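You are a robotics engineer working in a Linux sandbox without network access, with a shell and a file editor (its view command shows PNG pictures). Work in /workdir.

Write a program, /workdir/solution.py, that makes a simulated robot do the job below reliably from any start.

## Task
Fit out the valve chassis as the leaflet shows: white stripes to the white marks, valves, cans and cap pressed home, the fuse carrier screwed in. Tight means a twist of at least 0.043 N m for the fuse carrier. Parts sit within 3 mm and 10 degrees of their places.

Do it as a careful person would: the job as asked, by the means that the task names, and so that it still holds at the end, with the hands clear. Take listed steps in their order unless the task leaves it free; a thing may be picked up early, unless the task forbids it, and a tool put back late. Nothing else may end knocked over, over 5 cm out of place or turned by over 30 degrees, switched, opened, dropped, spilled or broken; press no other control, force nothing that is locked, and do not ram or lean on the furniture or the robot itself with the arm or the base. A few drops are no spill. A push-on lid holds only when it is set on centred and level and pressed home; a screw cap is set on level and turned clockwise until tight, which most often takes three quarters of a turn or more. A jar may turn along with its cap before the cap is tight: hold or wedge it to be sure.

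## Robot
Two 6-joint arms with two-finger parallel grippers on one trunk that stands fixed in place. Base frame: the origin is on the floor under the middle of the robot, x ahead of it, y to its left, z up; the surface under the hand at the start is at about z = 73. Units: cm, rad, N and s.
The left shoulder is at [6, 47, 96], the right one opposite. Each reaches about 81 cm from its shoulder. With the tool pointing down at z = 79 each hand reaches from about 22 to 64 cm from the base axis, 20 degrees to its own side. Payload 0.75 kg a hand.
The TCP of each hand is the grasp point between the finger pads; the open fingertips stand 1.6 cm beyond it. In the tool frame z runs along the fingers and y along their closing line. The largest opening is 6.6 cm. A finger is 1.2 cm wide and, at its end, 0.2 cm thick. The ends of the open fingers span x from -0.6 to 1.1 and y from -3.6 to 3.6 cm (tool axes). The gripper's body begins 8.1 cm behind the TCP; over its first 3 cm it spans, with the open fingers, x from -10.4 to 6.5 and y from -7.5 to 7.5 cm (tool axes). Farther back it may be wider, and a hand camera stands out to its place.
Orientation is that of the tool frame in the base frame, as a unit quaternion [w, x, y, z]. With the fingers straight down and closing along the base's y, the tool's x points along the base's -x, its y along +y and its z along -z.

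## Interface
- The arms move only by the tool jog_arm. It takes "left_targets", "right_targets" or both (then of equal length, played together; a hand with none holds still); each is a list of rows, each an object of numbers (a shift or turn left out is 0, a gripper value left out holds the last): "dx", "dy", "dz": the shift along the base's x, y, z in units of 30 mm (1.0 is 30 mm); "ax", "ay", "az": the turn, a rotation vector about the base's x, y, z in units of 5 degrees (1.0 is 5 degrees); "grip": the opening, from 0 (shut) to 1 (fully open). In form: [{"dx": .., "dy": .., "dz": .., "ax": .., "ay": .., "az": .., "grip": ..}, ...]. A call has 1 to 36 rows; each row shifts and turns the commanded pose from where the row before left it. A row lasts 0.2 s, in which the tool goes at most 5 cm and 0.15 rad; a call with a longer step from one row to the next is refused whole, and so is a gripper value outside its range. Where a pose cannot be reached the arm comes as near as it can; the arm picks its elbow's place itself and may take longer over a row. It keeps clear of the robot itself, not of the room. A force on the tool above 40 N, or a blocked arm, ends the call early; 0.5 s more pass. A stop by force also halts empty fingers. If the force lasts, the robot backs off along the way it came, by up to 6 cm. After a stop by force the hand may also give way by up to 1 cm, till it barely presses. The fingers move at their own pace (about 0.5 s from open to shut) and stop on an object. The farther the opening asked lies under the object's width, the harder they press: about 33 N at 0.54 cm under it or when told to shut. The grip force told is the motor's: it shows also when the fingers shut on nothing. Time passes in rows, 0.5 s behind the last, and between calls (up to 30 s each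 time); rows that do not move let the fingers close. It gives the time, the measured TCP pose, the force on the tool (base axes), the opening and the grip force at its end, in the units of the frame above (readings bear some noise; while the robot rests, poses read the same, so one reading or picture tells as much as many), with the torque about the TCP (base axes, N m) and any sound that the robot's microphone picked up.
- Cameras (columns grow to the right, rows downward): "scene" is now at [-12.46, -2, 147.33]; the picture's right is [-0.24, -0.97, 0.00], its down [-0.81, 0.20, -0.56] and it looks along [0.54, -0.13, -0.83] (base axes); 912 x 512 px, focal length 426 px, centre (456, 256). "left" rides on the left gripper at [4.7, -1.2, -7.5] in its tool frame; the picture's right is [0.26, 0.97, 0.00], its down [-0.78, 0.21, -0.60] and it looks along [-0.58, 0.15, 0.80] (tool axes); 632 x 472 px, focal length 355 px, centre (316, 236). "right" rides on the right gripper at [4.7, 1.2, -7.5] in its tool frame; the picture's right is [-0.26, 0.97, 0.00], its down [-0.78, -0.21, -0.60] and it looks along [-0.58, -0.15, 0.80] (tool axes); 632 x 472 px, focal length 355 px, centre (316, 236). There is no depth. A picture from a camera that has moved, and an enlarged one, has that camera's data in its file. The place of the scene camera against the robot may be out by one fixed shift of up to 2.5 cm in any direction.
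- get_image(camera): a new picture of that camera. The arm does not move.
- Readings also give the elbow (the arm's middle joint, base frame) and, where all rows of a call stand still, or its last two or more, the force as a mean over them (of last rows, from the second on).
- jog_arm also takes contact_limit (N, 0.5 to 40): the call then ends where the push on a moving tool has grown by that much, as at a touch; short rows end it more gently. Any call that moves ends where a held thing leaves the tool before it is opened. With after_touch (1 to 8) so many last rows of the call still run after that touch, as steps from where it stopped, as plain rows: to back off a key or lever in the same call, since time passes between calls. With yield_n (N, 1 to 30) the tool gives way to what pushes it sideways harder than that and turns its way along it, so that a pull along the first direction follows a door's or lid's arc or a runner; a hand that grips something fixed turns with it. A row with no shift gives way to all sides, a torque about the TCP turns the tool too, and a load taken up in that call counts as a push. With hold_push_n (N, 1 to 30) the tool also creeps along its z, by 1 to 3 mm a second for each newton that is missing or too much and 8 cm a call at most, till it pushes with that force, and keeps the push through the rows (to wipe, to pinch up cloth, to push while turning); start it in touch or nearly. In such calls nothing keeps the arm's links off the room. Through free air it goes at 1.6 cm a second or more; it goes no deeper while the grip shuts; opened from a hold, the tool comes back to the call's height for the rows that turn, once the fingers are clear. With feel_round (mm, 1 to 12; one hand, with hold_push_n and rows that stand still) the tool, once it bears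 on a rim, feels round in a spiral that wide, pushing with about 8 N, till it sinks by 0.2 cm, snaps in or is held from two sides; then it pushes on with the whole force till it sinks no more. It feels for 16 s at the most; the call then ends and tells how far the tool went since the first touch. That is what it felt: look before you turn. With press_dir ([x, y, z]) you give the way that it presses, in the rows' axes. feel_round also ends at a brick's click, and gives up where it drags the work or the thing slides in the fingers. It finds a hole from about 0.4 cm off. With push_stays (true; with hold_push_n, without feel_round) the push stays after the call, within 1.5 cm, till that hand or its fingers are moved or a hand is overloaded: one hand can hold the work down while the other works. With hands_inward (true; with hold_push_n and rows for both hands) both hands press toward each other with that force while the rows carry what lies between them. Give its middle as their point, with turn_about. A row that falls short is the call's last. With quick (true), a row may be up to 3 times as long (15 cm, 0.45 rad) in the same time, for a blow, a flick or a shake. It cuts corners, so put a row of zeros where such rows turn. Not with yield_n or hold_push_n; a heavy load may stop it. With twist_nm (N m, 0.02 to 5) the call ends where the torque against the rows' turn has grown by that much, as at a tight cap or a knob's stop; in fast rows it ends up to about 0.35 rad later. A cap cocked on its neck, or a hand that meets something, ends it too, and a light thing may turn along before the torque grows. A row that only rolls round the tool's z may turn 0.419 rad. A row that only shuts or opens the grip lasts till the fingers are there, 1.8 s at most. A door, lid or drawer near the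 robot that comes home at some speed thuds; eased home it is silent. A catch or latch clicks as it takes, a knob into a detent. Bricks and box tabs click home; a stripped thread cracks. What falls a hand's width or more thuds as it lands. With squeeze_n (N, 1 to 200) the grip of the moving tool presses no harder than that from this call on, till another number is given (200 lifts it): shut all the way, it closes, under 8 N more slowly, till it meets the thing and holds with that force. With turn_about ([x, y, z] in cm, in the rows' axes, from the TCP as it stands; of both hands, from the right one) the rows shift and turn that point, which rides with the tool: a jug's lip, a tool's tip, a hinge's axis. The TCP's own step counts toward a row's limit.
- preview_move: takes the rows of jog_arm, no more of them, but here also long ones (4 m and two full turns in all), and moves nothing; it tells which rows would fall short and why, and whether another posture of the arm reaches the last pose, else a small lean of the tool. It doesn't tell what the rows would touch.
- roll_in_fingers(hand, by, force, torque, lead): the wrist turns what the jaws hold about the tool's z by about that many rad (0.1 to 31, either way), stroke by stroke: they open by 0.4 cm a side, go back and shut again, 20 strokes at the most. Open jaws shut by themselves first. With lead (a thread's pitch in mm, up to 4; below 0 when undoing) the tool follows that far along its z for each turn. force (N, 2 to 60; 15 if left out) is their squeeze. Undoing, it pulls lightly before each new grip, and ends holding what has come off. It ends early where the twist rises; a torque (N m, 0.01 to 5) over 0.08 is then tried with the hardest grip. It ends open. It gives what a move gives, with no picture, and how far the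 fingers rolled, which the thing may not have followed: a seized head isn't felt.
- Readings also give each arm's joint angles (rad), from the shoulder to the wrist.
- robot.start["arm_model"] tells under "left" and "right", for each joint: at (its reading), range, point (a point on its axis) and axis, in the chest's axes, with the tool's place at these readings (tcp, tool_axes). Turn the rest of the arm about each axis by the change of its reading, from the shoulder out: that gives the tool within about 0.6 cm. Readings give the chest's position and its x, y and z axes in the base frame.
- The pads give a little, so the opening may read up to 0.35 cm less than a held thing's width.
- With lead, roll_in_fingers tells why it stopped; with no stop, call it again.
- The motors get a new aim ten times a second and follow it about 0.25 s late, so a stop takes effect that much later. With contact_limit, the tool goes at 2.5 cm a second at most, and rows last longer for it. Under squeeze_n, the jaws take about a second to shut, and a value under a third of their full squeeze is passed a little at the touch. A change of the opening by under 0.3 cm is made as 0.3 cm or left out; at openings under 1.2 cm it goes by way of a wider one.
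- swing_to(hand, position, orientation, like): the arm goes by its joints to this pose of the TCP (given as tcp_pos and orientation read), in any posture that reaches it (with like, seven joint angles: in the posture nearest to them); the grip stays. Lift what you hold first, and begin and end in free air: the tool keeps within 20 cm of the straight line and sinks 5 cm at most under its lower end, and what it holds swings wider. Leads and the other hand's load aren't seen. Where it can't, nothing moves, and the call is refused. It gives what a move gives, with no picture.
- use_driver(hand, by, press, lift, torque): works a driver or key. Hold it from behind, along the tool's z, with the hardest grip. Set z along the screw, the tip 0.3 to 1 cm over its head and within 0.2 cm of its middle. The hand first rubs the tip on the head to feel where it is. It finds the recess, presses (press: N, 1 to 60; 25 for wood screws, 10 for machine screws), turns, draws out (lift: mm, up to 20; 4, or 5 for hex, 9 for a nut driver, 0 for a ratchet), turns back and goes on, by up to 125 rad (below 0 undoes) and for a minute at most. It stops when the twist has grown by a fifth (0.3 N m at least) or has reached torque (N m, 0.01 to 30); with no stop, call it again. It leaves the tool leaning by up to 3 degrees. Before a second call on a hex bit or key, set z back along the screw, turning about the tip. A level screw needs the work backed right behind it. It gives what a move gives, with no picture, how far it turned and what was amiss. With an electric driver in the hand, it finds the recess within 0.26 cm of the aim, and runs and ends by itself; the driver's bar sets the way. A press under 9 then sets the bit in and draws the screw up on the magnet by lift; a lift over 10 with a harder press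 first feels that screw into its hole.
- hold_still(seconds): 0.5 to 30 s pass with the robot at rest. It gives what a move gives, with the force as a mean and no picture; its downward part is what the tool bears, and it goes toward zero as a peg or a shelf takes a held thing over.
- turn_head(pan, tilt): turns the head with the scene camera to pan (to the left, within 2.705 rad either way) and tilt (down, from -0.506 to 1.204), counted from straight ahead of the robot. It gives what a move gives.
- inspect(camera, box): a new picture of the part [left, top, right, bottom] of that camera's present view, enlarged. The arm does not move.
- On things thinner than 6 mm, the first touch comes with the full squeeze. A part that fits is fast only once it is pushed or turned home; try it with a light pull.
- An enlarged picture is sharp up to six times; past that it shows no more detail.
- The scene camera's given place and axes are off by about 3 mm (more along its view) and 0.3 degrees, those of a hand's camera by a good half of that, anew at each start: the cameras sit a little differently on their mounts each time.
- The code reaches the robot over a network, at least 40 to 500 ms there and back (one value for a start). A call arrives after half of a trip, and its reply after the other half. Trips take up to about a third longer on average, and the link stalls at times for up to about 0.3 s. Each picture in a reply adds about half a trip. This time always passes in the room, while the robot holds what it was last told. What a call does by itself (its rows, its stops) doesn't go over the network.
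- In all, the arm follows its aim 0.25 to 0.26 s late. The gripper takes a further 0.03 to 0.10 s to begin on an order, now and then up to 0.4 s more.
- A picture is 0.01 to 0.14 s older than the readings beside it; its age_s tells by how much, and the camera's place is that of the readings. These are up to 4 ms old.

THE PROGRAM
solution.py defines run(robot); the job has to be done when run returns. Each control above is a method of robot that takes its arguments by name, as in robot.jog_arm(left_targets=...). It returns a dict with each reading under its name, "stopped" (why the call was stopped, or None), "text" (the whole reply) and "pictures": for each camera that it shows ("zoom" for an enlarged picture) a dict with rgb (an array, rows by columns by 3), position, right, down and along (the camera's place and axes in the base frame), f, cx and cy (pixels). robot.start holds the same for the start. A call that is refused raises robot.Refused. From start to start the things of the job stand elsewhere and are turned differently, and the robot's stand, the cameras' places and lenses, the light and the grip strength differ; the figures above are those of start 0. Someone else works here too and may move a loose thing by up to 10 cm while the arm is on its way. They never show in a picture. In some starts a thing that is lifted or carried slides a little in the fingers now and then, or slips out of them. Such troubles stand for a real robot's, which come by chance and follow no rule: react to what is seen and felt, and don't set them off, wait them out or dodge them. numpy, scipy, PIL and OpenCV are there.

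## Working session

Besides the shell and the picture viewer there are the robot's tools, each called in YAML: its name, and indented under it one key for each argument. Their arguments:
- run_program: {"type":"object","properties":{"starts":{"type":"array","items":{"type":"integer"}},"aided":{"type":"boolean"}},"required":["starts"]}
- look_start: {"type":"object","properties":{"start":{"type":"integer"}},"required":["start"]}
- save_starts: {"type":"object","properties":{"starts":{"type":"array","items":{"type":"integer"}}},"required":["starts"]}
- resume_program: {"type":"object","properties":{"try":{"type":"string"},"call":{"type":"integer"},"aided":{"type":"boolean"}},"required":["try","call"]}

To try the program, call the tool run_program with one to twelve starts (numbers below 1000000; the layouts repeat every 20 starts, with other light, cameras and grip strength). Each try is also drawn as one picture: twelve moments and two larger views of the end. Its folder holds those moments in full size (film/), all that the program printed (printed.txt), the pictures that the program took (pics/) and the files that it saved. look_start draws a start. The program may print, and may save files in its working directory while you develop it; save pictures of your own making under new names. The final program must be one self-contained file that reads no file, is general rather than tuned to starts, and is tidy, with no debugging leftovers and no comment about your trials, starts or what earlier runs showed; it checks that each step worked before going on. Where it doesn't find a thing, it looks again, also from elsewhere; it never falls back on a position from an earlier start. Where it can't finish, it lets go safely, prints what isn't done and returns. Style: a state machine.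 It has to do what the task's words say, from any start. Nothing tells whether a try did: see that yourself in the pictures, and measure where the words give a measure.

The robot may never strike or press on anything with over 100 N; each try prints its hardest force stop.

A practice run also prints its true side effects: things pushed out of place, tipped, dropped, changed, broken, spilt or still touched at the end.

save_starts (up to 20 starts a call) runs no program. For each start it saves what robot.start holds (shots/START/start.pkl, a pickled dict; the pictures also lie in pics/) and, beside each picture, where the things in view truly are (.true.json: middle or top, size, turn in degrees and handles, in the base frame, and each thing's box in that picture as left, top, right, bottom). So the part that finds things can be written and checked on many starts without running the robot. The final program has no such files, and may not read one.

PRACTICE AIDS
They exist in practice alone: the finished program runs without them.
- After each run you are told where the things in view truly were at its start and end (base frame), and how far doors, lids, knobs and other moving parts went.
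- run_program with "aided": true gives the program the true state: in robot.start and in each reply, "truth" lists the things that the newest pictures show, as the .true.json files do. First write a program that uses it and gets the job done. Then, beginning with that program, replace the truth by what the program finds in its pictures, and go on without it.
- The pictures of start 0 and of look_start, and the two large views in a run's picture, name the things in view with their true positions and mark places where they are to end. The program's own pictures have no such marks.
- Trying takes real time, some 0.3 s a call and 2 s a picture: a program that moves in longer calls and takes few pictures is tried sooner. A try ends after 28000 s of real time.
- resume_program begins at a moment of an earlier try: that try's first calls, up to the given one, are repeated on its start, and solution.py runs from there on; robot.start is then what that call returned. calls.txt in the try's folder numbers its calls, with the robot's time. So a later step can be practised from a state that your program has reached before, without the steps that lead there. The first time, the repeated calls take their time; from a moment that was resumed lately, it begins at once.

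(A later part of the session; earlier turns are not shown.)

```bash
cd /workdir && ls && wc -l src/*.py dev/*.py && cat runs/017_start1/log.txt | head -300
```

```text
__pycache__
build.sh
dev
pics
runs
shots
solution.py
src
start0
view
    19 src/00_head.py
   115 src/10_geom.py
   164 src/20_arm.py
   133 src/25_shapes.py
   162 src/30_plan.py
   225 src/50_vision.py
   103 src/60_calib.py
   122 src/70_world.py
   268 src/80_job.py
    21 dev/ba.py
    62 dev/base.py
    11 dev/em.py
    26 dev/em2.py
    10 dev/fr.py
    18 dev/fr2.py
     8 dev/fr3.py
    97 dev/ident.py
    24 dev/lib.py
    19 dev/mock.py
    16 dev/mont.py
    10 dev/montage.py
    25 dev/p1.py
    71 dev/rig.py
    44 dev/t1.py
    55 dev/t2.py
    33 dev/t3.py
    69 dev/tail.py
    21 dev/v1.py
    26 dev/v2.py
    16 dev/v3.py
    93 dev/v4.py
    10 dev/x.py
  2096 total
survey  #0 t=0
   find chassis 0.52 [50.23 -4.39 76.42] 0
   find leaflet 0.62 [73.14 -11.71 73.00] -0
   find left stand 0.82 [48.42 17.74 73.00] -0
   find right stand 0.87 [53.45 -30.48 73.00] 8
   find white cap 0.78 [51.37 28.60 73.00] 0
calibrate  #5 t=6
survey  #35 t=84 [50.71 4.57 88.79] F [-3 2 -1] op 6.59
   find chassis 0.99 [51.53 -4.51 76.32] 0
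   find leaflet 0.63 [73.23 -9.52 72.90] 0
   find left stand 0.82 [48.25 19.73 73.00] -0
   find right stand 0.88 [53.59 -28.40 73.00] 8
   find white cap 0.78 [51.07 30.57 73.00] -0
approach fuse carrier #38 t=92 [33.92 -41.42 97.96] F [1 0 1] op 6.59
   plan 2.30 grip 3.3 h95 t0 h40 t0
   close  [0.78, 0.76] moved [0.13 0.09 -0.06] [0.0 -0.1 0.0] est-true [0.21 -0.07 0.09] yaw -0 tilt 0.1/0
take fuse carrier #40 t=100 [53.04 -25.40 85.27] F [0 -0 -0] op 3.59
   settle 1 [-0.03 0.03 -0.14] [2 1 -1]
align fuse carrier #47 t=118 [51.39 -8.88 83.01] F [3 3 -1] op 2.06
   held  [0.82, 0.88] moved [0.00 0.01 -0.04] [0.0 -0.0 0.0] est-true [-0.01 -0.09 -0.08] yaw -0 tilt 0.6/0
insert fuse carrier #48 t=118 [51.34 -8.85 82.99] F [3 3 -1] op 2.06
   settle 2 [0.03 -0.01 -0.02] [2 2 -1]
   lower 5 [0.08 0.07 -0.04] [-4 -3 -0]
screw fuse carrier #56 t=133 [51.41 -9.05 80.12] F [-4 -3 -0] op 2.02
   let_go [0.03 0.00 -0.02] F was [-4 -3 -0] est-true [0.07 -0.07 -0.01] yaw -0 tilt 0.0/0
   settle 2 [0.01 0.04 0.10] [2 0 -0]
   settle 4 [0.18 0.08 0.40] [1 -0 0]
   settle 4 [0.01 -0.05 -0.16] [0 1 -1]
   settle 4 [-0.13 -0.21 -0.59] [2 2 -1]
   settle 4 [-0.01 -0.11 -0.20] [4 3 -0]
   settle 1 [-0.04 -0.00 0.03] [0 0 0]
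   settle 2 [-0.05 -0.02 -0.07] [-3 -1 -0]
    ! 105 jog_arm stopped in row 6 (right hand): the torque grew by the amount asked; the commanded pose is now the measured one
   settle 4 [-0.11 -0.08 0.22] [-2 -2 -1]
    ! 113 jog_arm stopped in row 3 (right hand): the torque grew by the amount asked; the commanded pose is now the measured one
withdraw fuse carrier #114 t=302 [51.29 -9.21 80.40] F [-3 -2 -1] op 3.0
approach capacitor #115 t=304 [51.63 -8.99 83.61] F [-3 -2 -1] op 3.0
   plan 0.75 grip 5.8 h99 t25 h56 t25
   close  [0.87, 0.83] moved [-0.10 -0.02 0.03] [-0.1 0.1 -1.9] est-true [0.26 0.05 0.06] yaw -2 tilt 0.1/0
take capacitor #117 t=308 [60.29 -27.58 86.92] F [5 -0 0] op 4.2
   settle 4 [-0.30 -0.04 -0.51] [4 1 -0]
align capacitor #127 t=331 [55.91 -4.83 85.60] F [-0 1 0] op 2.75
   held  [0.54, 0.81] moved [-0.18 0.08 0.27] [-0.6 -0.9 1.7] est-true [-0.09 -0.12 0.10] yaw 1 tilt 3.3/4
insert capacitor #128 t=331 [55.89 -4.82 85.57] F [-0 1 0] op 2.75
   settle 4 [0.10 -0.09 -0.11] [-0 1 -0]
   lower 2 [0.06 0.13 1.49] [3 2 5]
   bear 3 [0.00 -0.08 -0.00] [3 3 9] False
   lower 0 [0.06 0.06 1.49] [3 3 9]
   bear 0 [0.00 0.00 0.00] [3 3 9] False
   lower 0 [0.06 0.06 1.49] [3 3 9]
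   bear 0 [0.00 0.00 0.00] [3 3 9] False
   lower 0 [0.06 0.06 1.49] [3 3 9]
   bear 0 [0.00 0.00 0.00] [3 3 9] False
align capacitor #139 t=352 [55.53 -5.17 83.80] F [-1 -2 -1] op 2.73
   held  [0.78, 0.78] moved [-0.03 0.01 0.01] [0.2 0.5 -1.1] est-true [-0.06 -0.14 0.15] yaw 0 tilt 1.1/1
insert capacitor #140 t=352 [55.45 -5.15 83.81] F [-1 -2 -1] op 2.73
   settle 4 [-0.08 -0.06 -0.19] [-2 -3 -2]
   lower 1 [0.03 -0.03 1.32] [-1 -2 7]
   bear 1 [-0.30 -0.20 -0.75] [2 3 1] False
   lower 2 [-0.02 -0.05 0.24] [-10 -8 5]
push_home capacitor #149 t=370 [55.84 -4.95 81.91] F [-10 -8 5] op 2.73
    ! 153 jog_arm  heard: snap
   bear 4 [-0.13 -0.10 -0.20] [-1 -2 23] True
   let_go [-0.07 0.25 0.13] F was [-2 -2 -7] est-true [0.08 0.00 0.01] yaw 0 tilt 0.0/0
withdraw capacitor #157 t=382 [55.59 -4.81 81.87] F [-1 -1 -1] op 3.74
approach green valve #160 t=392 [33.99 42.02 97.88] F [-1 0 0] op 6.59
   plan 0.53 grip 5.8 h-18 t25 h-43 t25
   close  [0.84, 0.87] moved [-0.00 -0.02 -0.04] [0.1 0.1 47.8] est-true [-0.31 0.06 0.02] yaw 3 tilt 0.1/0
   plan 0.57 grip 5.8 h-12 t30 h-59 t30
   close  [0.85, 0.89] moved [0.07 -0.01 0.00] [-0.1 0.1 -1.1] est-true [-0.24 0.05 0.03] yaw 1 tilt 0.2/0
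take green valve #164 t=399 [47.65 23.55 86.77] F [-0 1 -1] op 4.3
   settle 1 [0.03 -0.09 0.03] [0 1 0]
align green valve #171 t=418 [55.48 1.14 84.80] F [-3 3 -0] op 2.79
   held  [0.76, 0.64] moved [0.09 -0.06 -0.04] [-0.7 -0.2 -1.7] est-true [-0.20 -0.00 0.23] yaw -0 tilt 0.5/1
insert green valve #172 t=418 [55.38 1.08 84.90] F [-3 3 -0] op 2.79
   settle 1 [-0.03 0.04 -0.01] [-4 4 -1]
   lower 4 [-0.01 -0.09 0.19] [-4 3 10]
push_home green valve #178 t=429 [55.59 1.12 82.46] F [-4 3 10] op 2.79
    ! 183 jog_arm  heard: snap
   bear 5 [-0.05 0.07 -0.20] [1 -1 24] True
   let_go [0.26 0.31 -0.06] F was [-3 1 3] est-true [0.03 0.05 -0.00] yaw 0 tilt 0.0/0
withdraw green valve #186 t=442 [55.77 1.58 82.24] F [-4 2 1] op 3.8
approach black valve #187 t=444 [55.70 1.76 87.27] F [-2 1 -1] op 3.78
   plan 0.92 grip 6.6 h-38 t25 h-23 t25
   close  [0.87, 0.78] moved [-0.03 -0.07 -0.05] [0.0 0.0 0.4] est-true [-0.27 -0.01 0.03] yaw 1 tilt 0.2/0
take black valve #189 t=448 [52.28 18.86 87.78] F [-1 2 -2] op 4.49
   settle 1 [0.03 -0.01 0.10] [1 -1 -1]
align black valve #196 t=465 [55.46 7.61 85.82] F [0 1 -1] op 3.02
   held  [0.78, 0.79] moved [0.06 -0.01 -0.01] [-0.2 0.0 -0.8] est-true [-0.23 0.09 0.10] yaw -0 tilt 0.8/1
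insert black valve #197 t=465 [55.42 7.54 85.89] F [0 1 -1] op 3.02
   settle 4 [0.04 -0.01 0.22] [1 -0 -0]
   lower 7 [0.05 -0.14 0.13] [-6 4 7]
push_home black valve #209 t=487 [55.66 7.22 83.28] F [-6 4 7] op 3.02
    ! 214 jog_arm  heard: snap
   bear 5 [-0.09 0.11 -0.21] [2 -2 25] True
   let_go [-0.37 -0.25 -0.19] F was [-1 2 4] est-true [-0.03 0.10 -0.03] yaw -1 tilt 0.0/0
withdraw black valve #217 t=500 [55.15 7.09 82.93] F [-1 2 1] op 4.03
approach white cap #218 t=503 [55.27 7.32 89.36] F [-1 0 -0] op 4.03
   plan 0.20 grip 2.2 h-20 t20 h-39 t20
   close  [0.81, 0.81] moved [-0.06 -0.16 0.01] [0.0 0.0 -0.0] est-true [-0.37 -0.02 0.15] yaw 0 tilt 0.0/0
take white cap #220 t=508 [48.80 31.61 83.32] F [-0 0 -1] op 3.15
   settle 4 [-0.08 -0.04 -0.03] [-1 1 -0]
align white cap #230 t=530 [55.36 7.21 90.28] F [1 1 0] op 1.68
   held  [0.68, 0.82] moved [0.05 -0.17 -0.24] [1.3 1.7 -0.0] est-true [-0.11 0.10 0.05] yaw 0 tilt 2.6/1
insert white cap #231 t=530 [55.31 7.18 90.34] F [1 1 0] op 1.68
   settle 3 [-0.07 -0.00 -0.07] [-2 2 -1]
   lower 3 [-0.00 -0.09 0.70] [-3 2 8]
   bear 1 [-0.12 0.13 -0.62] [3 -2 3] False
   lower 1 [-0.03 0.05 0.09] [-10 7 4]
push_home white cap #240 t=547 [55.40 7.58 88.66] F [-10 7 4] op 1.66
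    ! 241 jog_arm  heard: snap
   bear 1 [-0.05 -0.02 -0.11] [2 -1 9] True
   let_go [-0.00 -0.00 -0.23] F was [-2 2 4] est-true [-0.03 0.10 -0.01] yaw -0 tilt 0.0/0
withdraw white cap #243 t=552 [55.39 7.52 88.32] F [0 0 2] op 2.67
approach red valve #244 t=554 [55.30 7.62 89.89] F [-2 1 -1] op 2.67
   plan 0.15 grip 5.4 h-0 t25 h-51 t25
   close  [0.86, 0.84] moved [0.08 -0.02 0.05] [-0.1 0.0 25.6] est-true [-0.22 -0.11 0.06] yaw 2 tilt 0.2/0
   plan 0.02 grip 5.4 h-26 t25 h-51 t25
   close  [0.84, 0.75] moved [-0.01 0.07 0.01] [0.0 0.0 0.1] est-true [-0.23 -0.04 0.07] yaw 2 tilt 0.2/0
take red valve #248 t=562 [38.88 17.88 87.34] F [-0 -0 1] op 3.97
   settle 3 [-0.04 0.05 -0.04] [0 -1 -0]
align red valve #257 t=583 [47.11 -5.28 84.39] F [-1 0 0] op 2.42
   held  [0.74, 0.7] moved [0.05 0.02 -0.03] [-0.8 -0.3 -0.1] est-true [-0.14 0.11 0.30] yaw 1 tilt 0.9/0
insert red valve #258 t=583 [47.05 -5.29 84.43] F [-1 0 0] op 2.42
   settle 4 [-0.08 0.10 -0.56] [3 -4 -1]
   lower 4 [-0.02 0.06 0.34] [-8 11 4]
push_home red valve #267 t=600 [47.38 -5.13 82.15] F [-8 11 4] op 2.42
    ! 271 jog_arm  heard: snap
   bear 4 [0.01 0.03 -0.21] [2 -2 22] True
   let_go [0.05 -0.06 -0.01] F was [-1 0 -2] est-true [0.02 -0.07 -0.01] yaw 0 tilt 0.0/0
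withdraw red valve #275 t=613 [47.39 -5.11 82.02] F [1 -1 2] op 3.42
approach red valve #276 t=615 [47.38 -5.27 85.92] F [2 -2 -1] op 3.42
   plan 0.25 grip 5.4 h-81 t25 h-40 t25
   close  [0.86, 0.72] moved [0.06 -0.08 -0.09] [-0.0 -0.1 -0.3] est-true [-0.21 -0.02 -0.05] yaw -0 tilt 0.1/0
take red valve #278 t=620 [44.83 25.87 87.07] F [2 -1 -0] op 3.93
   settle 1 [0.01 0.03 0.15] [-0 1 -0]
align red valve #285 t=638 [47.24 0.99 84.48] F [1 -0 0] op 2.42
   held  [0.75, 0.77] moved [0.06 0.14 0.06] [-0.7 -0.4 0.4] est-true [-0.24 0.09 0.26] yaw 0 tilt 0.5/0
insert red valve #286 t=638 [47.22 0.94 84.54] F [1 -0 0] op 2.42
   settle 1 [0.01 0.00 -0.09] [0 1 -1]
   lower 1 [0.00 0.04 1.31] [-1 0 4]
   bear 1 [-0.24 0.12 -0.75] [3 -2 2] False
   lower 2 [0.04 -0.03 0.28] [-10 10 5]
push_home red valve #292 t=649 [47.56 0.89 82.24] F [-10 10 5] op 2.42
    ! 296 jog_arm  heard: snap
   bear 4 [-0.09 0.08 -0.25] [-2 2 20] True
   let_go [0.00 -0.07 0.00] F was [-2 2 1] est-true [-0.04 -0.02 -0.01] yaw 1 tilt 0.0/0
withdraw red valve #299 t=660 [47.47 0.95 82.11] F [0 -0 1] op 3.42
approach red valve #300 t=662 [47.61 0.81 86.09] F [1 -1 0] op 3.42
   plan 0.00 grip 5.4 h-35 t25 h-44 t25
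   close  [0.85, 0.74] moved [0.05 0.00 0.01] [-0.0 0.0 0.6] est-true [-0.26 -0.02 -0.03] yaw 1 tilt 0.2/0
take red valve #302 t=666 [45.78 18.59 86.70] F [0 0 -1] op 3.93
   settle 4 [0.20 -0.05 0.05] [1 -1 -0]
align red valve #312 t=688 [47.19 7.26 84.41] F [-1 1 0] op 2.44
   held  [0.71, 0.69] moved [0.06 -0.01 0.02] [-1.2 -0.3 -0.3] est-true [-0.22 0.01 0.21] yaw 1 tilt 1.1/1
insert red valve #313 t=688 [47.09 7.21 84.48] F [-1 1 0] op 2.44
   settle 4 [0.03 -0.09 0.09] [0 -0 -1]
   lower 8 [0.02 -0.04 0.19] [-4 4 6]
push_home red valve #326 t=712 [47.53 7.06 82.05] F [-4 4 6] op 2.44
    ! 330 jog_arm  heard: snap
   bear 4 [-0.06 0.05 -0.18] [1 -2 21] True
   let_go [-0.14 -0.16 -0.01] F was [-1 2 1] est-true [-0.09 0.03 -0.01] yaw 0 tilt 0.0/0
withdraw red valve #334 t=725 [47.32 7.03 81.95] F [-1 2 0] op 3.44
approach can #337 t=733 [33.90 -41.93 97.91] F [0 0 1] op 3.74
   plan 1.07 grip 7.4 h40 t35 h61 t35
   close  [0.83, 0.9] moved [-0.02 0.00 -0.04] [0.2 -0.1 0.1] est-true [0.31 -0.08 0.05] yaw -0 tilt 0.2/0
take can #339 t=738 [43.42 -35.88 86.89] F [1 -0 -0] op 4.83
   settle 2 [-0.08 0.00 -0.04] [1 0 0]
align can #347 t=758 [46.96 7.27 91.30] F [-2 -2 -0] op 3.32
   held  [0.91, 0.92] moved [-0.04 -0.17 0.06] [-0.1 -0.4 0.0] est-true [-0.30 -0.25 0.16] yaw -0 tilt 1.3/1
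insert can #348 t=758 [46.97 7.22 91.36] F [-2 -2 -0] op 3.32
   settle 4 [-0.07 -0.05 0.11] [-2 -2 0]
   lower 10 [0.08 -0.00 3.53] [-2 -3 4]
   bear 1 [-0.29 -0.31 -1.33] [1 2 1] False
   lower 7 [0.06 0.06 0.17] [-5 -7 11]
push_home can #371 t=799 [47.48 7.52 83.79] F [-5 -7 11] op 3.32
   bear 1 [-0.04 -0.01 -0.02] [-1 -0 14] False
   let_go [0.05 0.00 0.02] F was [0 0 -0] est-true [-0.09 0.03 -0.08] yaw 0 tilt 0.0/0
press_top can #375 t=806 [47.48 7.47 83.87] F [1 1 -0] op 4.33
   settle 3 [0.09 0.01 0.17] [-1 -1 -0]
   lower 5 [0.11 0.21 0.26] [0 1 8]
    ! 389 jog_arm  heard: snap
   bear 4 [-0.16 -0.26 -0.15] [-0 0 21] True
withdraw can #391 t=834 [47.24 7.12 86.03] F [-2 -3 2] op 2.04
approach can #392 t=836 [47.24 7.10 87.51] F [4 3 0] op 2.02
   plan 0.27 grip 6.0 h8 t25 h73 t25
   close  [0.86, 0.77] moved [-0.09 -0.00 0.05] [0.0 -0.1 -0.1] est-true [0.28 -0.00 0.10] yaw -0 tilt 0.2/0
take can #394 t=842 [50.64 -31.80 87.16] F [-0 -1 -2] op 4.83
   settle 2 [0.06 -0.08 -0.02] [2 1 -2]
align can #402 t=862 [47.24 1.13 90.56] F [1 0 -0] op 3.32
   held  [0.95, 0.94] moved [0.09 -0.12 0.00] [0.1 -0.0 0.0] est-true [-0.09 -0.16 0.10] yaw -0 tilt 0.3/1
insert can #403 t=862 [47.21 1.14 90.62] F [1 0 -0] op 3.32
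   settle 4 [0.01 -0.05 -0.27] [-0 0 -0]
   lower 7 [0.02 0.16 3.56] [-0 -0 4]
   bear 1 [-0.19 -0.41 -1.13] [0 1 1] False
   lower 9 [0.07 0.01 0.14] [-2 -4 10]
push_home can #425 t=902 [47.53 1.29 82.47] F [-2 -4 10] op 3.32
    ! 428 jog_arm  heard: snap
   bear 3 [-0.09 -0.14 -0.13] [0 0 15] True
   let_go [-0.12 0.35 0.14] F was [-1 -2 -4] est-true [-0.04 -0.02 0.02] yaw 0 tilt 0.0/0
withdraw can #432 t=913 [47.31 1.47 82.47] F [1 0 -1] op 4.33
approach can #433 t=916 [47.19 1.38 86.16] F [0 0 -1] op 4.33
   plan 0.00 grip 6.0 h17 t25 h45 t25
   close  [0.89, 0.88] moved [-0.06 0.01 0.03] [0.0 -0.1 -0.0] est-true [0.15 0.07 0.14] yaw -0 tilt 0.2/0
take can #435 t=921 [57.25 -31.47 87.38] F [-2 -0 -0] op 4.83
   settle 1 [-0.05 0.05 0.07] [-1 1 -1]
align can #442 t=939 [47.23 -4.98 90.73] F [0 -1 -1] op 3.28
   held  [0.85, 0.84] moved [-0.04 -0.01 -0.03] [-0.3 -0.2 0.0] est-true [-0.11 -0.19 0.07] yaw -0 tilt 0.4/1
insert can #443 t=939 [47.19 -4.99 90.74] F [0 -1 -1] op 3.28
   settle 4 [0.14 0.07 -0.01] [1 2 0]
   lower 21 [0.05 0.02 0.22] [-4 -5 4]
push_home can #469 t=986 [47.56 -5.06 82.71] F [-4 -5 4] op 3.28
   bear 2 [-0.02 -0.09 -0.06] [1 0 15] False
   let_go [0.07 -0.05 0.02] F was [-3 -3 1] est-true [0.02 -0.07 -0.08] yaw 0 tilt 0.0/0
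press_top can #474 t=994 [47.60 -5.17 82.72] F [-2 -2 0] op 4.37
   settle 1 [0.03 -0.03 0.08] [-0 -0 0]
   lower 3 [0.06 0.06 0.28] [-0 -0 4]
    ! 484 jog_arm  heard: snap
   bear 4 [-0.03 -0.13 -0.21] [-1 -0 26] True
withdraw can #486 t=1015 [47.55 -5.19 86.04] F [-1 -2 2] op 1.97
approach brown valve #487 t=1017 [47.54 -5.03 87.60] F [-2 -0 0] op 1.97
   plan 0.04 grip 5.6 h7 t25 h40 t25
   close  [0.84, 0.78] moved [0.05 -0.06 0.00] [0.0 0.2 -30.8] est-true [0.20 -0.13 0.06] yaw -1 tilt 0.1/0
   plan 0.01 grip 5.6 h17 t25 h40 t25
   close  [0.86, 0.76] moved [0.01 0.00 0.03] [-0.0 0.1 -0.1] est-true [0.21 -0.12 0.09] yaw -1 tilt 0.1/0
take brown valve #491 t=1026 [43.41 -27.17 87.47] F [-2 0 -0] op 3.97
   settle 1 [0.02 -0.03 0.08] [-0 0 -1]
align brown valve #498 t=1042 [47.32 -11.75 84.49] F [-1 0 -1] op 2.44
   held  [0.74, 0.74] moved [-0.01 -0.03 0.07] [0.5 -0.1 0.2] est-true [-0.02 -0.17 0.12] yaw 0 tilt 0.3/0
insert brown valve #499 t=1042 [47.30 -11.76 84.51] F [-1 0 -1] op 2.44
   settle 1 [-0.01 0.02 0.06] [1 1 -1]
   lower 7 [-0.01 -0.02 0.27] [-3 -3 5]
push_home brown valve #508 t=1059 [47.58 -11.72 82.33] F [-3 -3 5] op 2.44
    ! 512 jog_arm  heard: snap
   bear 4 [-0.01 -0.06 -0.15] [-0 -0 26] True
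   let_go [0.01 0.01 -0.01] F was [-0 -0 3] est-true [0.07 -0.12 -0.02] yaw 0 tilt 0.0/0
withdraw brown valve #516 t=1072 [47.55 -11.76 82.19] F [1 1 1] op 3.44
review brown valve #517 t=1074 [47.55 -11.87 87.08] F [-0 1 -0] op 3.44
right 7 [1.19 0.11 -0.12 -1.47 1.05 1.21] [-0.07 -0.03 0.24] [-1 -32 -14 -2 -9 -0 4 -2 3 6 0 7]
left 7 [0.81 -0.02 0.20 -3.73 2.88 0.96] [-0.08 -0.07 -0.14] [-5 -35 -16 3 -4 -8 -1 -6 -3 13 -2 0]
END 0 left; chassis [51.48 -2.47 76.32] calls 519 t 1080.3 cpu 39
```

```bash
cd /workdir && cat src/00_head.py src/10_geom.py src/20_arm.py
```

```text
"""Fits out the valve chassis: fuse carrier, capacitor, valves, top cap and screening cans.

Lengths are in cm, angles in rad unless a name says degrees, poses are 4 x 4 matrices in the base frame.
"""
import math
from dataclasses import dataclass, field

import cv2
import numpy as np
from scipy.optimize import least_squares
from scipy.spatial.transform import Rotation

UP = np.array([0.0, 0.0, 1.0])


class Trouble(Exception):
    """A step has not worked."""


# ---------------------------------------------------------------- geometry

def rot(vector):
    return cv2.Rodrigues(np.asarray(vector, float))[0]


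def rot_log(matrix):
    return Rotation.from_matrix(matrix).as_rotvec()


def pose(matrix=None, point=(0, 0, 0)):
    out = np.eye(4)
    if matrix is not None:
        out[:3, :3] = matrix
    out[:3, 3] = point
    return out


def upright(point, yaw=0.0):
    return pose(rot(UP * yaw), point)


def small_pose(x):
    return pose(rot(x[3:6]), x[:3])


def invert(frame):
    return pose(frame[:3, :3].T, -frame[:3, :3].T @ frame[:3, 3])


def apply(frame, points):
    return np.asarray(points, float) @ frame[:3, :3].T + frame[:3, 3]


def shifted(frame, shift):
    return pose(frame[:3, :3], frame[:3, 3] + shift)


def difference(goal, frame):
    """Shift and rotation vector, in base axes, that take frame to goal."""
    return np.r_[goal[:3, 3] - frame[:3, 3], rot_log(goal[:3, :3] @ frame[:3, :3].T)]


def moved(frame, step):
    return pose(rot(step[3:]) @ frame[:3, :3], frame[:3, 3] + step[:3])


def yaw_of(frame):
    return math.atan2(frame[1, 0] - frame[0, 1], frame[0, 0] + frame[1, 1])


def lean_of(frame):
    return math.acos(min(1.0, frame[2, 2]))


def wrap(angle):
    return (angle + math.pi) % (2 * math.pi) - math.pi


def norm(vector):
    return float(np.linalg.norm(vector))


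def tool_pose(point, heading, tilt):
    """The fingers point down, leaning out by tilt towards heading, and close across that heading."""
    return pose(rot(UP * heading) @ rot([0, -tilt, 0]) @ np.diag([-1.0, 1.0, -1.0]), point)


def heading_of(tool):
    return math.atan2(-tool[0, 1], tool[1, 1])


def tilt_of(tool):
    return math.acos(min(1.0, -tool[2, 2]))


class Chain:
    """Kinematics of one arm."""

    def __init__(self, model, chest):
        self.used = [i for i, axis in enumerate(model["axis"]) if any(axis)]
        axes = np.array(model["axis"], float)[self.used] @ chest[:3, :3].T
        self.axes = axes / np.linalg.norm(axes, axis=1, keepdims=True)
        self.points = apply(chest, np.array(model["point"])[self.used])
        self.at = np.array(model["at"])[self.used]
        self.range = np.array(model["range"])[self.used]
        left, _, right = np.linalg.svd(np.array(model["tool_axes"]).T)
        self.home = chest @ pose(left @ right, model["tcp"])
        self.shoulder = self.points[1]

    def forward(self, q, jacobian=False):
        matrix, shift, axes, points = np.eye(3), np.zeros(3), [], []
        for axis, point, angle in zip(self.axes, self.points, q - self.at):
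            axes.append(matrix @ axis)
            points.append(matrix @ point + shift)
            matrix = matrix @ rot(axis * angle)
            shift = points[-1] - matrix @ point
        frame = pose(matrix, shift) @ self.home
        if not jacobian:
            return frame
        return frame, np.hstack([np.cross(axes, frame[:3, 3] - np.array(points)), axes]).T

    def inverse(self, goal, q):
        """Joint angles near q that reach goal, or None."""
        q = np.array(q, float)
        for _ in range(25):
            frame, jacobian = self.forward(q, True)
            error = difference(goal, frame)
            if np.abs(error).max() < 1e-4:
                return q
            step = np.linalg.lstsq(jacobian, error, rcond=None)[0]
            q += step * min(1.0, 0.4 / np.abs(step).max())
        return None


# ---------------------------------------------------------------- one arm

OPENING = 6.6
JOINTS = np.arange(6)
STIFFNESS = np.array([100.0, 330.0, 220.0, 12.0, 140.0, 12.0])  # N m per rad
LAG_BAND = np.array([[1, 20, 8, 1, 2, 1], [8, 42, 24, 10, 14, 8]]) / 1000  # least and most play of the joints


class Arm:
    """Moves the true tool pose, allowing for the joints' reading errors, sag and friction."""

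    def __init__(self, robot, side):
        start = robot.start
        self.robot, self.side = robot, side
        self.sign = 1 if side == "left" else -1
        self.chain = Chain(start["arm_model"][side], pose(np.array(start["chest axes"]).T, start["chest position"]))
        self.offset = np.zeros(6)  # true minus read joint angles
        # Command minus angle at which each joint starts to move backward (first row) or forward.
        self.lag = np.array([[-2.0, -34.0, -15.0, -3.0, -4.0, -2.0], [2.0, -6.0, -2.0, 3.0, 3.0, 2.0]]) / 1000
        self.way = np.zeros(6, int)
        self.snapped = False  # a snap was heard since this was last cleared
        self.take(start)
        self.command = self.q.copy()

    def take(self, reply):
        """Stores the readings of a reply."""
        self.reply = reply
        w, x, y, z = reply[self.side + "_orientation"]
        read = pose(Rotation.from_quat([x, y, z, w]).as_matrix(), reply[self.side + "_tcp_pos"])
        q = np.array(reply[self.side + "_joint angles"])[self.chain.used]
        frame, jacobian = self.chain.forward(q, True)
        weight = 1 / np.array([0.015, 0.015, 0.015, 0.001, 0.001, 0.001])
        system = np.vstack([jacobian * weight[:, None], np.eye(6) / 0.0004])
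        self.q = q + np.linalg.lstsq(system, np.r_[difference(read, frame) * weight, np.zeros(6)], rcond=None)[0]
        force = reply.get(self.side + "_mean force", reply[self.side + "_force"])
        self.torques = jacobian.T @ np.r_[np.array(force) / 100, reply[self.side + "_torque"]]
        self.force = np.array(force, float)
        self.opening = reply[self.side + "_opening"]
        self.snapped |= any(line.startswith("heard") and "snap" in line for line in reply["text"].splitlines())

    @property
    def tool(self):
        return self.chain.forward(self.q + self.offset)

    def solve(self, goal, q=None):
        """Joint readings at which the tool is truly at goal, or None."""
        q = self.chain.inverse(goal, (self.q if q is None else q) + self.offset)
        if q is None:
            return None
        q = q - self.offset
        return q if np.all(q > self.chain.range[:, 0] + 0.05) and np.all(q < self.chain.range[:, 1] - 0.05) else None

    def send(self, commands, opening=None, **options):
        """Plays joint commands as rows. False if the call was stopped."""
        rows, last = [], self.chain.forward(self.command)
        for command in commands:
            frame = self.chain.forward(command)
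            step = difference(frame, last)
            pieces = max(1, math.ceil(norm(step[:3]) / 4.5), math.ceil(norm(step[3:]) / 0.14))
            values = np.r_[step[:3] / 3, np.degrees(step[3:]) / 5] / pieces
            rows += [dict(zip(("dx", "dy", "dz", "ax", "ay", "az"), values.tolist())) for _ in range(pieces)]
            last = frame
        if opening is not None:
            rows[0]["grip"] = float(np.clip(opening / OPENING, 0, 1))
        for first in range(0, len(rows), 36):
            self.take(self.robot.jog_arm(**{self.side + "_targets": rows[first:first + 36]}, **options))
            if self.reply["stopped"]:
                self.command = self.q.copy()
                return False
        self.command = np.array(commands[-1])
        return True

    def line(self, q, goal, pace=2.5):
        """Joint angles along the straight line from q to the tool pose goal."""
        frame, path = self.chain.forward(q + self.offset), [q]
        step = difference(goal, frame)
        count = max(1, math.ceil(norm(step[:3]) / pace), math.ceil(norm(step[3:]) / 0.11))
        for k in range(1, count + 1):
            ahead = self.solve(moved(frame, step * k / count), path[-1])
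            if ahead is None or np.abs(ahead - path[-1]).max() > 0.7:
                raise Trouble("a pose is out of the %s arm's reach" % self.side)
            path.append(ahead)
        return path[1:]

    def sweep(self, q, end):
        """Joint angles on the direct way from q to end."""
        step = difference(self.chain.forward(end), self.chain.forward(q))
        count = max(1, math.ceil(norm(step[:3]) / 2.8), math.ceil(norm(step[3:]) / 0.11))
        return list(np.linspace(q, end, count + 1)[1:])

    def follow(self, path, opening=None, rest=True):
        """Drives the joints along a path. With rest, they end where they do not creep."""
        before, commands = self.q, []
        for q, ahead in zip([before] + path, path):
            self.way = np.where(np.abs(ahead - q) > 0.0007, ahead > q, self.way).astype(int)
            if not commands:
                commands.append(q + self.lag[self.way, JOINTS])
            commands.append(ahead + self.lag[self.way, JOINTS])
        commands += commands[-1:] * 2
        if rest:
            commands.append(path[-1] + self.lag.mean(axis=0))
        if not self.send(commands, opening):
            raise Trouble("the %s arm was stopped: %s" % (self.side, self.reply["stopped"]))
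        if abs(self.force[2]) < 4:
            self.learn_lag(path[-1], np.abs(self.q - before) > 0.003, np.abs(ahead - q) > 0.0007)

    def move(self, goal, pace=2.5, opening=None, rest=True):
        self.follow(self.line(self.q, goal, pace), opening, rest)

    def settle(self, goal, tolerance=0.07):
        """A short move, repeated until the tool is not beside goal."""
        for _ in range(4):
            self.move(goal, pace=0.6)
            error = difference(goal, self.tool)
            if norm(error[:2]) < tolerance and abs(error[2]) < 0.2:
                break

    def learn_lag(self, goal, slid, driven):
        """Corrects the lag of joints that were driven to the end and overshot or fell short."""
        miss = np.clip(goal - self.q, -0.012, 0.012)
        short = miss * (2 * self.way - 1) > 0.002
        self.lag[self.way, JOINTS] += 0.65 * miss * ((slid & driven) | short)
        other = self.lag[self.way, JOINTS] + np.where(self.way, -1, 1) * np.clip(self.lag[1] - self.lag[0], *LAG_BAND)
        self.lag[1 - self.way, JOINTS] = other

    def swing(self, goal):
        """A quick move through free air, which also makes the commanded pose known again."""
        q = self.joints_at(goal)
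        frame = self.chain.forward(q)
        x, y, z, w = Rotation.from_matrix(frame[:3, :3]).as_quat().tolist()
        like = np.zeros(7)
        like[self.chain.used] = q
        self.take(self.robot.swing_to(hand=self.side, position=frame[:3, 3].tolist(), orientation=[w, x, y, z],
                                      like=like.tolist()))
        self.command = self.q.copy() if self.reply["stopped"] else q

    def joints_at(self, goal):
        """Joint readings at goal, with the elbow up and the wrist bent down."""
        out = goal[:3, 3] - 20 * goal[:3, 2] - self.chain.shoulder
        towards, turn = math.atan2(out[1], out[0]), self.chain.axes[0, 2]
        q = self.solve(goal, np.array([turn * towards, 0.3, 1.4, 0.0, 1.0, turn * wrap(towards - heading_of(goal))]))
        if q is None or q[4] < 0.2:
            raise Trouble("a pose is out of the %s arm's reach" % self.side)
        return q

    def reaches(self, goal):
        try:
            self.joints_at(goal)
        except Trouble:
            return False
        return True

    def grip(self, opening, **options):
        """Sets the jaws and waits till they are there."""
        self.send([self.command], opening, **options)

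    def push(self, newtons):
        """Bears straight down on what the tool touches, without side load."""
        _, jacobian = self.chain.forward(self.q + self.offset, True)
        wanted = jacobian.T @ np.r_[UP * newtons / 100, np.zeros(3)]
        command = self.command - (wanted - self.torques) / STIFFNESS
        return self.send([(self.command + command) / 2] + [command] * 3)
```

```bash
cd /workdir && cat src/25_shapes.py src/30_plan.py
```

```text
# ---------------------------------------------------------------- the things of the job

COLOURS = {
    "table": (62, 84, 110), "plate": (134, 129, 105), "apron": (70, 76, 70), "iron": (44, 39, 33),
    "socket": (66, 46, 36), "hole": (30, 28, 26), "white": (205, 203, 198), "wood": (130, 92, 58),
    "wood side": (80, 54, 30), "red": (130, 45, 45), "green": (40, 92, 62), "black": (34, 34, 35),
    "brown": (88, 54, 38), "yellow": (135, 108, 46), "gold": (80, 60, 18), "glass": (66, 68, 70),
    "steel": (70, 70, 76), "lid": (118, 118, 114), "cap side": (140, 145, 146),
}

TABLE = 73.0
PLATE = 3.42  # the chassis plate above the table; the chassis frame lies in that plate
RED_SOCKETS = [(-4.007, 9.867), (-4.007, 3.615), (-4.007, -2.634)]
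SOCKETS = {"brown": (-4.007, -9.285), "black": (4.258, 9.867), "green": (4.258, 3.615), "yellow": (4.258, -2.634)}
HOLDER = (-0.184, -6.668)
BAND = (1.45, 3.39, 1.43)  # bottom, top and radius of a plug-in part's striped base


def lathe(colour, *profile, at=(0, 0)):
    """A convex solid of revolution from (z, radius) pairs."""
    angles = np.arange(32) * math.pi / 16
    return colour, np.array([(at[0] + r * math.cos(a), at[1] + r * math.sin(a), z) for z, r in profile for a in angles])


def block(colour, xs, ys, zs):
    return colour, np.array([(x, y, z) for x in xs for y in ys for z in zs], float)


def base(colour):
    return lathe(colour, (BAND[0], BAND[2]), (BAND[1], BAND[2]))


def bulb(radius, top, dome):
    arc = [(top - dome + dome * math.sin(a), radius * math.cos(a)) for a in np.linspace(0, 1.45, 6)]
    return lathe("glass", (BAND[1], min(radius + 0.05, 1.3)), (BAND[1] + 0.9, radius), *arc)


def chassis_solids():
    sides = (-7.78, 7.75), (-13.03, 13.02)
    solids = [block("apron", *sides, (-3.05, 0)), block("plate", *sides, (0,))]
    for colour, at in [("red", at) for at in RED_SOCKETS] + list(SOCKETS.items()):
        solids += [lathe(colour, (0, 2.15), at=at),
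                   block("white", (at[0] - 2.82, at[0] - 1.5), (at[1] - 0.18, at[1] + 0.18), (0,)),
                   lathe("socket", (0, 1.514), (1.45, 1.514), at=at),
                   lathe("hole", (1.45, 0.446), at=at)]
    return solids + [lathe("black", (0, 0.89), (1.81, 0.89), at=HOLDER),
                     block("iron", (3.69, 7.22), (-12.78, -8.51), (0, 3.98))]


def stand_solids(places):
    sides = (-9.5, 9.5), (-5.7, 5.7)
    solids = [block("wood side", *sides, (0, 0.79)), block("wood", *sides, (0.79,))]
    for name, x, y, _ in places:
        radius = KINDS[name].cup
        if radius:
            solids += [lathe("wood side", (0.79, radius), (2.4, radius), at=(x, y)),
                       lathe("wood", (2.4, radius), at=(x, y))]
    return solids


@dataclass(frozen=True)
class Kind:
    """One sort of part. Its frame has the foot at the origin and the stripe, if any, towards -x."""
    side: str  # the arm that fits it
    solids: list
    width: float  # between the jaws
    grips: tuple  # heights of the TCP above the foot, the best first
    tilts: tuple = (25, 30, 35, 40)  # of the tool, in degrees
    keyed: bool = True
    cup: float = 1.55  # outer radius of its cup on the stand
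    seat: float = 0.11  # its foot above the plate when it is home
    entry: float = 1.35  # its way from the first touch to home
    hold: float = 30.0  # newtons of push that the grip passes on
    press_opening: float = 0.8  # of the fingertips when they press on its top
    press_below: float = 0.1  # how far under the top they then bear


KINDS = {
    "fuse carrier": Kind("right", [lathe("black", (1.55, 1.09), (2.9, 1.09))], 2.05, (3.3,), (0, 4),
                         keyed=False, cup=0.88, seat=0.62, entry=1.2),
    "capacitor": Kind("right", [base("yellow"), lathe("gold", (BAND[1], 1.42), (8.33, 1.42), (8.56, 1.31)),
                                lathe("yellow", (8.56, 1.31))], 2.74, (5.8, 6.6), press_opening=0.0, press_below=0.0),
    "green valve": Kind("left", [base("green"), bulb(1.485, 8.74, 1.23)], 2.75, (5.8, 6.6)),
    "black valve": Kind("left", [base("black"), bulb(1.61, 9.5, 1.2), lathe("lid", (9.5, 0.45), (10.47, 0.45))],
                        3.0, (5.8, 6.6), press_opening=1.4, press_below=1.1),
    "red valve": Kind("left", [base("red"), bulb(1.24, 7.12, 1.08)], 2.44, (5.4, 6.0)),
    "brown valve": Kind("right", [base("brown"), bulb(1.25, 8.1, 1.08)], 2.44, (5.6, 6.3, 7.0)),
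    "white cap": Kind("left", [lathe("cap side", (0, 0.9), (1.42, 0.9), (1.7, 0.72)), lathe("white", (1.7, 0.72))],
                      1.64, (2.2,), (15, 20, 25, 30), keyed=False, cup=0.0, seat=9.82, entry=0.8, hold=18.0,
                      press_opening=0.0, press_below=0.0),
    "can": Kind("right", [lathe("steel", (0, 1.7), (7.8, 1.7)), lathe("lid", (7.8, 1.7)), lathe("hole", (7.8, 0.57))],
                3.32, (6.0, 6.7, 7.4), keyed=False, cup=0.0, seat=0.0, entry=7.2, hold=15.0,
                press_opening=2.0, press_below=0.0),
}

# What stands on the two stands: name, and the foot's place in the stand's frame.
STANDS = {
    "left": [("red valve", -6.5, -3, 1), ("red valve", -3.3, 3, 1), ("red valve", 0, -3, 1),
             ("green valve", 3.3, 3, 1), ("black valve", 6.5, -3, 1)],
    "right": [("brown valve", -6.5, 3, 1), ("fuse carrier", 0, 3, 0.9), ("capacitor", 6.5, 3, 1),
              ("can", -6.7, -3, 0.8), ("can", 0, -3, 0.8), ("can", 6.7, -3, 0.8)],
}

# The leaflet's steps: what goes where on the chassis.
STEPS = ([("fuse carrier", HOLDER), ("capacitor", SOCKETS["yellow"]), ("green valve", SOCKETS["green"]),
          ("black valve", SOCKETS["black"]), ("white cap", SOCKETS["black"])]
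         + [("red valve", at) for at in RED_SOCKETS[::-1]] + [("can", at) for at in RED_SOCKETS]
         + [("brown valve", SOCKETS["brown"])])


@dataclass(eq=False)
class Thing:
    """Convex solids, listed from the bottom up, and the pose at which they are believed to be."""
    name: str
    solids: list
    pose: np.ndarray = field(default_factory=lambda: np.eye(4))
    carrier: bool = False  # other things stand on it or in front of it
    support: "Thing" = None  # the stand or chassis that it is on
    spin_known: bool = False

    @property
    def kind(self):
        return KINDS[self.name]

    @property
    def height(self):
        return max(points[:, 2].max() for _, points in self.solids)

    @property
    def place(self):
        return self.pose[:3, 3]


# ---------------------------------------------------------------- room for the gripper

STANDOFF = 8.0  # the hand looks at a part from this far before it takes it
PICK_GAP, RELEASE_GAP = 1.5, 1.0  # by how much the jaws are wider than the part


def gripper_points(opening):
    """Points on the outside of the fingers, the body and the cameras, in the tool frame."""
    points = []
    for z in np.linspace(1.6, -7.4, 13):
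        back = np.interp(-z, [-1.6, 4.6, 7.4], [-0.4, -3.1, -2.3])
        front = np.interp(-z, [-1.6, 4.0, 7.4], [1.0, 2.9, 2.0])
        thick = np.interp(-z, [-1.6, 3.0, 5.0], [0.25, 2.4, 2.7])
        for x in np.linspace(back, front, 4):
            points += [(x, side * (opening / 2 + y), z) for side in (-1, 1) for y in (0, thick / 2, thick)]
    points += [(x, y, -7.5) for x in (-3.2, 0, 2.2) for y in np.linspace(-7.5, 7.5, 13)]
    for x, z in ((3.0, -7.6), (4.0, -7.6), (5.5, -6.9), (6.5, -8.1), (-6, -8.8), (-8, -8.8), (-10.4, -8.8)):
        points += [(x, y, z) for y in np.linspace(-2.4, 2.4, 5)]
    return np.array(points)


def finger_hulls(opening):
    """Two convex solids, in the tool frame, that hold all that the fingers hide from the hand's camera."""
    sections = (-0.6, 0.5, 1.75), (1.2, 0.5, 1.75), (3.0, 5.0, -4.0), (-3.0, 7.0, -4.0), (2.5, 9.0, -7.0)
    half = np.array([(x, opening / 2 + y, z) for x, thick, z in sections for y in (-0.15, thick)])
    return [half * [1, side, 1] for side in (-1, 1)]


def skin(part):
    """Points on the outside of a part, in its own frame."""
    radius = max(np.hypot(*points[:, :2].T).max() for _, points in part.solids)
    return lathe("", *[(z, radius) for z in np.linspace(0, part.height, 7)])[1][::4]


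class Obstacles:
    """The things as boxes and cylinders, without the round ones that stand on the axis of spared."""

    def __init__(self, things, spared=None):
        frames, halves, radii = [], [], []
        for thing in things:
            for _, points in thing.solids:
                low, high = points.min(axis=0), points.max(axis=0)
                frame, half = thing.pose @ pose(point=(low + high) / 2), (high - low) / 2
                radius = half[0] if len(points) > 8 else 0.0
                on_axis = spared is not None and norm(apply(invert(spared), frame[:3, 3])[:2]) < 0.8
                if half[2] > 0 and not (radius and on_axis):
                    frames.append(invert(frame))
                    halves.append(half - [radius, radius, 0])
                    radii.append(radius)
        self.frames, self.halves, self.radii = np.array(frames), np.array(halves), np.array(radii)

    def clearance(self, points, tools):
        """Least distance of points that ride with the tool, over the given poses of it."""
        least = math.inf
        for tool in tools:
            frames = self.frames @ tool
            out = np.abs(points @ frames[:, :3, :3].transpose(0, 2, 1) + frames[:, None, :3, 3]) - self.halves[:, None]
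            side = np.hypot(np.maximum(out[..., 0], 0), np.maximum(out[..., 1], 0)) - self.radii[:, None]
            distance = np.hypot(np.maximum(side, 0), np.maximum(out[..., 2], 0))
            least = min(least, (distance + np.minimum(np.maximum(side, out[..., 2]), 0)).min())
        return float(least)


def spare_reach(arm, tool):
    """By how much the wrist stays inside the arm's stretched length."""
    return 60.6 - norm(tool[:3, 3] - 20 * tool[:3, 2] - arm.chain.shoulder)


def bearing(arm, point):
    out = point - arm.chain.shoulder
    return math.atan2(out[1], out[0])


def within_reach(arm, tool, spare=0.8):
    """The pose, if need be with the tool leaning about the TCP so that the wrist comes nearer to the shoulder."""
    lean = rot(rot(UP * bearing(arm, tool[:3, 3])) @ [0, -0.02, 0])
    for _ in range(30):
        if spare_reach(arm, tool) >= spare:
            break
        tool = pose(lean @ tool[:3, :3], tool[:3, 3])
    return tool


def backed_off(tool, distance):
    return shifted(tool, -tool[:3, 2] * distance)


def raised(frame, height):
    return shifted(frame, UP * height)


def route(arm, goal, things, load=None, margin=1.5):
    """Joint angles on a way to goal that rises no higher than it must to clear the things."""
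    room, start = Obstacles(things), arm.tool
    points = gripper_points(arm.opening)
    if load is not None:
        points = np.vstack([points, load])
    for level in np.arange(min(start[2, 3], goal[2, 3]), 112.0, 1.5):
        first, last = (within_reach(arm, raised(end, max(0.0, level - end[2, 3])), min(1.0, spare_reach(arm, end)))
                       for end in (start, goal))
        if room.clearance(points, [first, last]) < margin:
            continue
        rise = arm.line(arm.q, first)
        across = arm.sweep(rise[-1], arm.joints_at(last))
        if room.clearance(points, [arm.chain.forward(q + arm.offset) for q in across]) >= margin:
            return rise + across + arm.line(across[-1], goal)
    raise Trouble("the %s arm finds no free way" % arm.side)


@dataclass
class Grasp:
    cost: float
    pick: np.ndarray  # poses of the tool
    place: np.ndarray


def pose_cost(arm, tools, opening, room):
    """What speaks against the tool passing through these poses: little room, and a stretched arm."""
    spare = min(spare_reach(arm, tool) for tool in tools)
    if spare < 0.15:
        return math.inf
    tight = max(0.0, 1.1 - room.clearance(gripper_points(opening), tools))
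    return 2 * tight + 6 * tight ** 2 + 0.25 * max(0.0, 2.0 - spare) ** 2


def plan_grasp(arm, part, seat, things, heading=None):
    """The best way to take an upright part and set it on its seat. With heading, the hand picks from about there."""
    kind = part.kind
    others = [thing for thing in things if thing is not part]
    at_pick, at_seat = Obstacles(others, part.pose), Obstacles(others, seat)
    swings = np.radians(np.arange(-80, 81, 8))
    options = []
    for rank, grip in enumerate(kind.grips):
        for tilt, dislike in zip(np.radians(kind.tilts), np.linspace(0, 0.6, len(kind.tilts)) + 0.3 * rank):
            def pick(towards):
                tool = tool_pose(part.place + UP * grip, towards, tilt)
                tools = [tool, backed_off(tool, 2.5), within_reach(arm, backed_off(tool, STANDOFF))]
                cost = pose_cost(arm, tools, kind.width + PICK_GAP, at_pick)
                cost += 0.3 * wrap(towards - bearing(arm, part.place)) ** 2
                return cost + (0 if heading is None else 3 * wrap(towards - heading) ** 2), tool

            def place(swing):
                towards = bearing(arm, seat[:3, 3]) + swing
                tool = tool_pose(seat[:3, 3] + UP * grip, towards, tilt)
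                cost = pose_cost(arm, [tool, raised(tool, kind.entry + 1)], kind.width + RELEASE_GAP, at_seat)
                hidden = kind.keyed * max(0.0, abs(wrap(towards - yaw_of(seat))) - 0.95)
                return cost + 1.5 * swing ** 2 + 30 * hidden ** 2, tool

            places = [option for option in map(place, swings) if option[0] < 20]
            if kind.keyed and heading is None:
                turn = yaw_of(part.pose) - yaw_of(seat)
                pairs = [(pick(heading_of(option[1]) + turn), option) for option in places]
            else:
                picks = [pick(bearing(arm, part.place) + swing) for swing in swings * 1.25]
                pairs = [(first, second) for first in picks for second in places]
            options += [Grasp(first[0] + second[0] + dislike, first[1], second[1]) for first, second in pairs]
    for grasp in sorted(options, key=lambda option: option.cost)[:40]:
        if grasp.cost < 12 and all(arm.reaches(tool) for tool in (grasp.pick, grasp.place)):
            return grasp
    raise Trouble("there is no room to take the %s to its place" % part.name)
```

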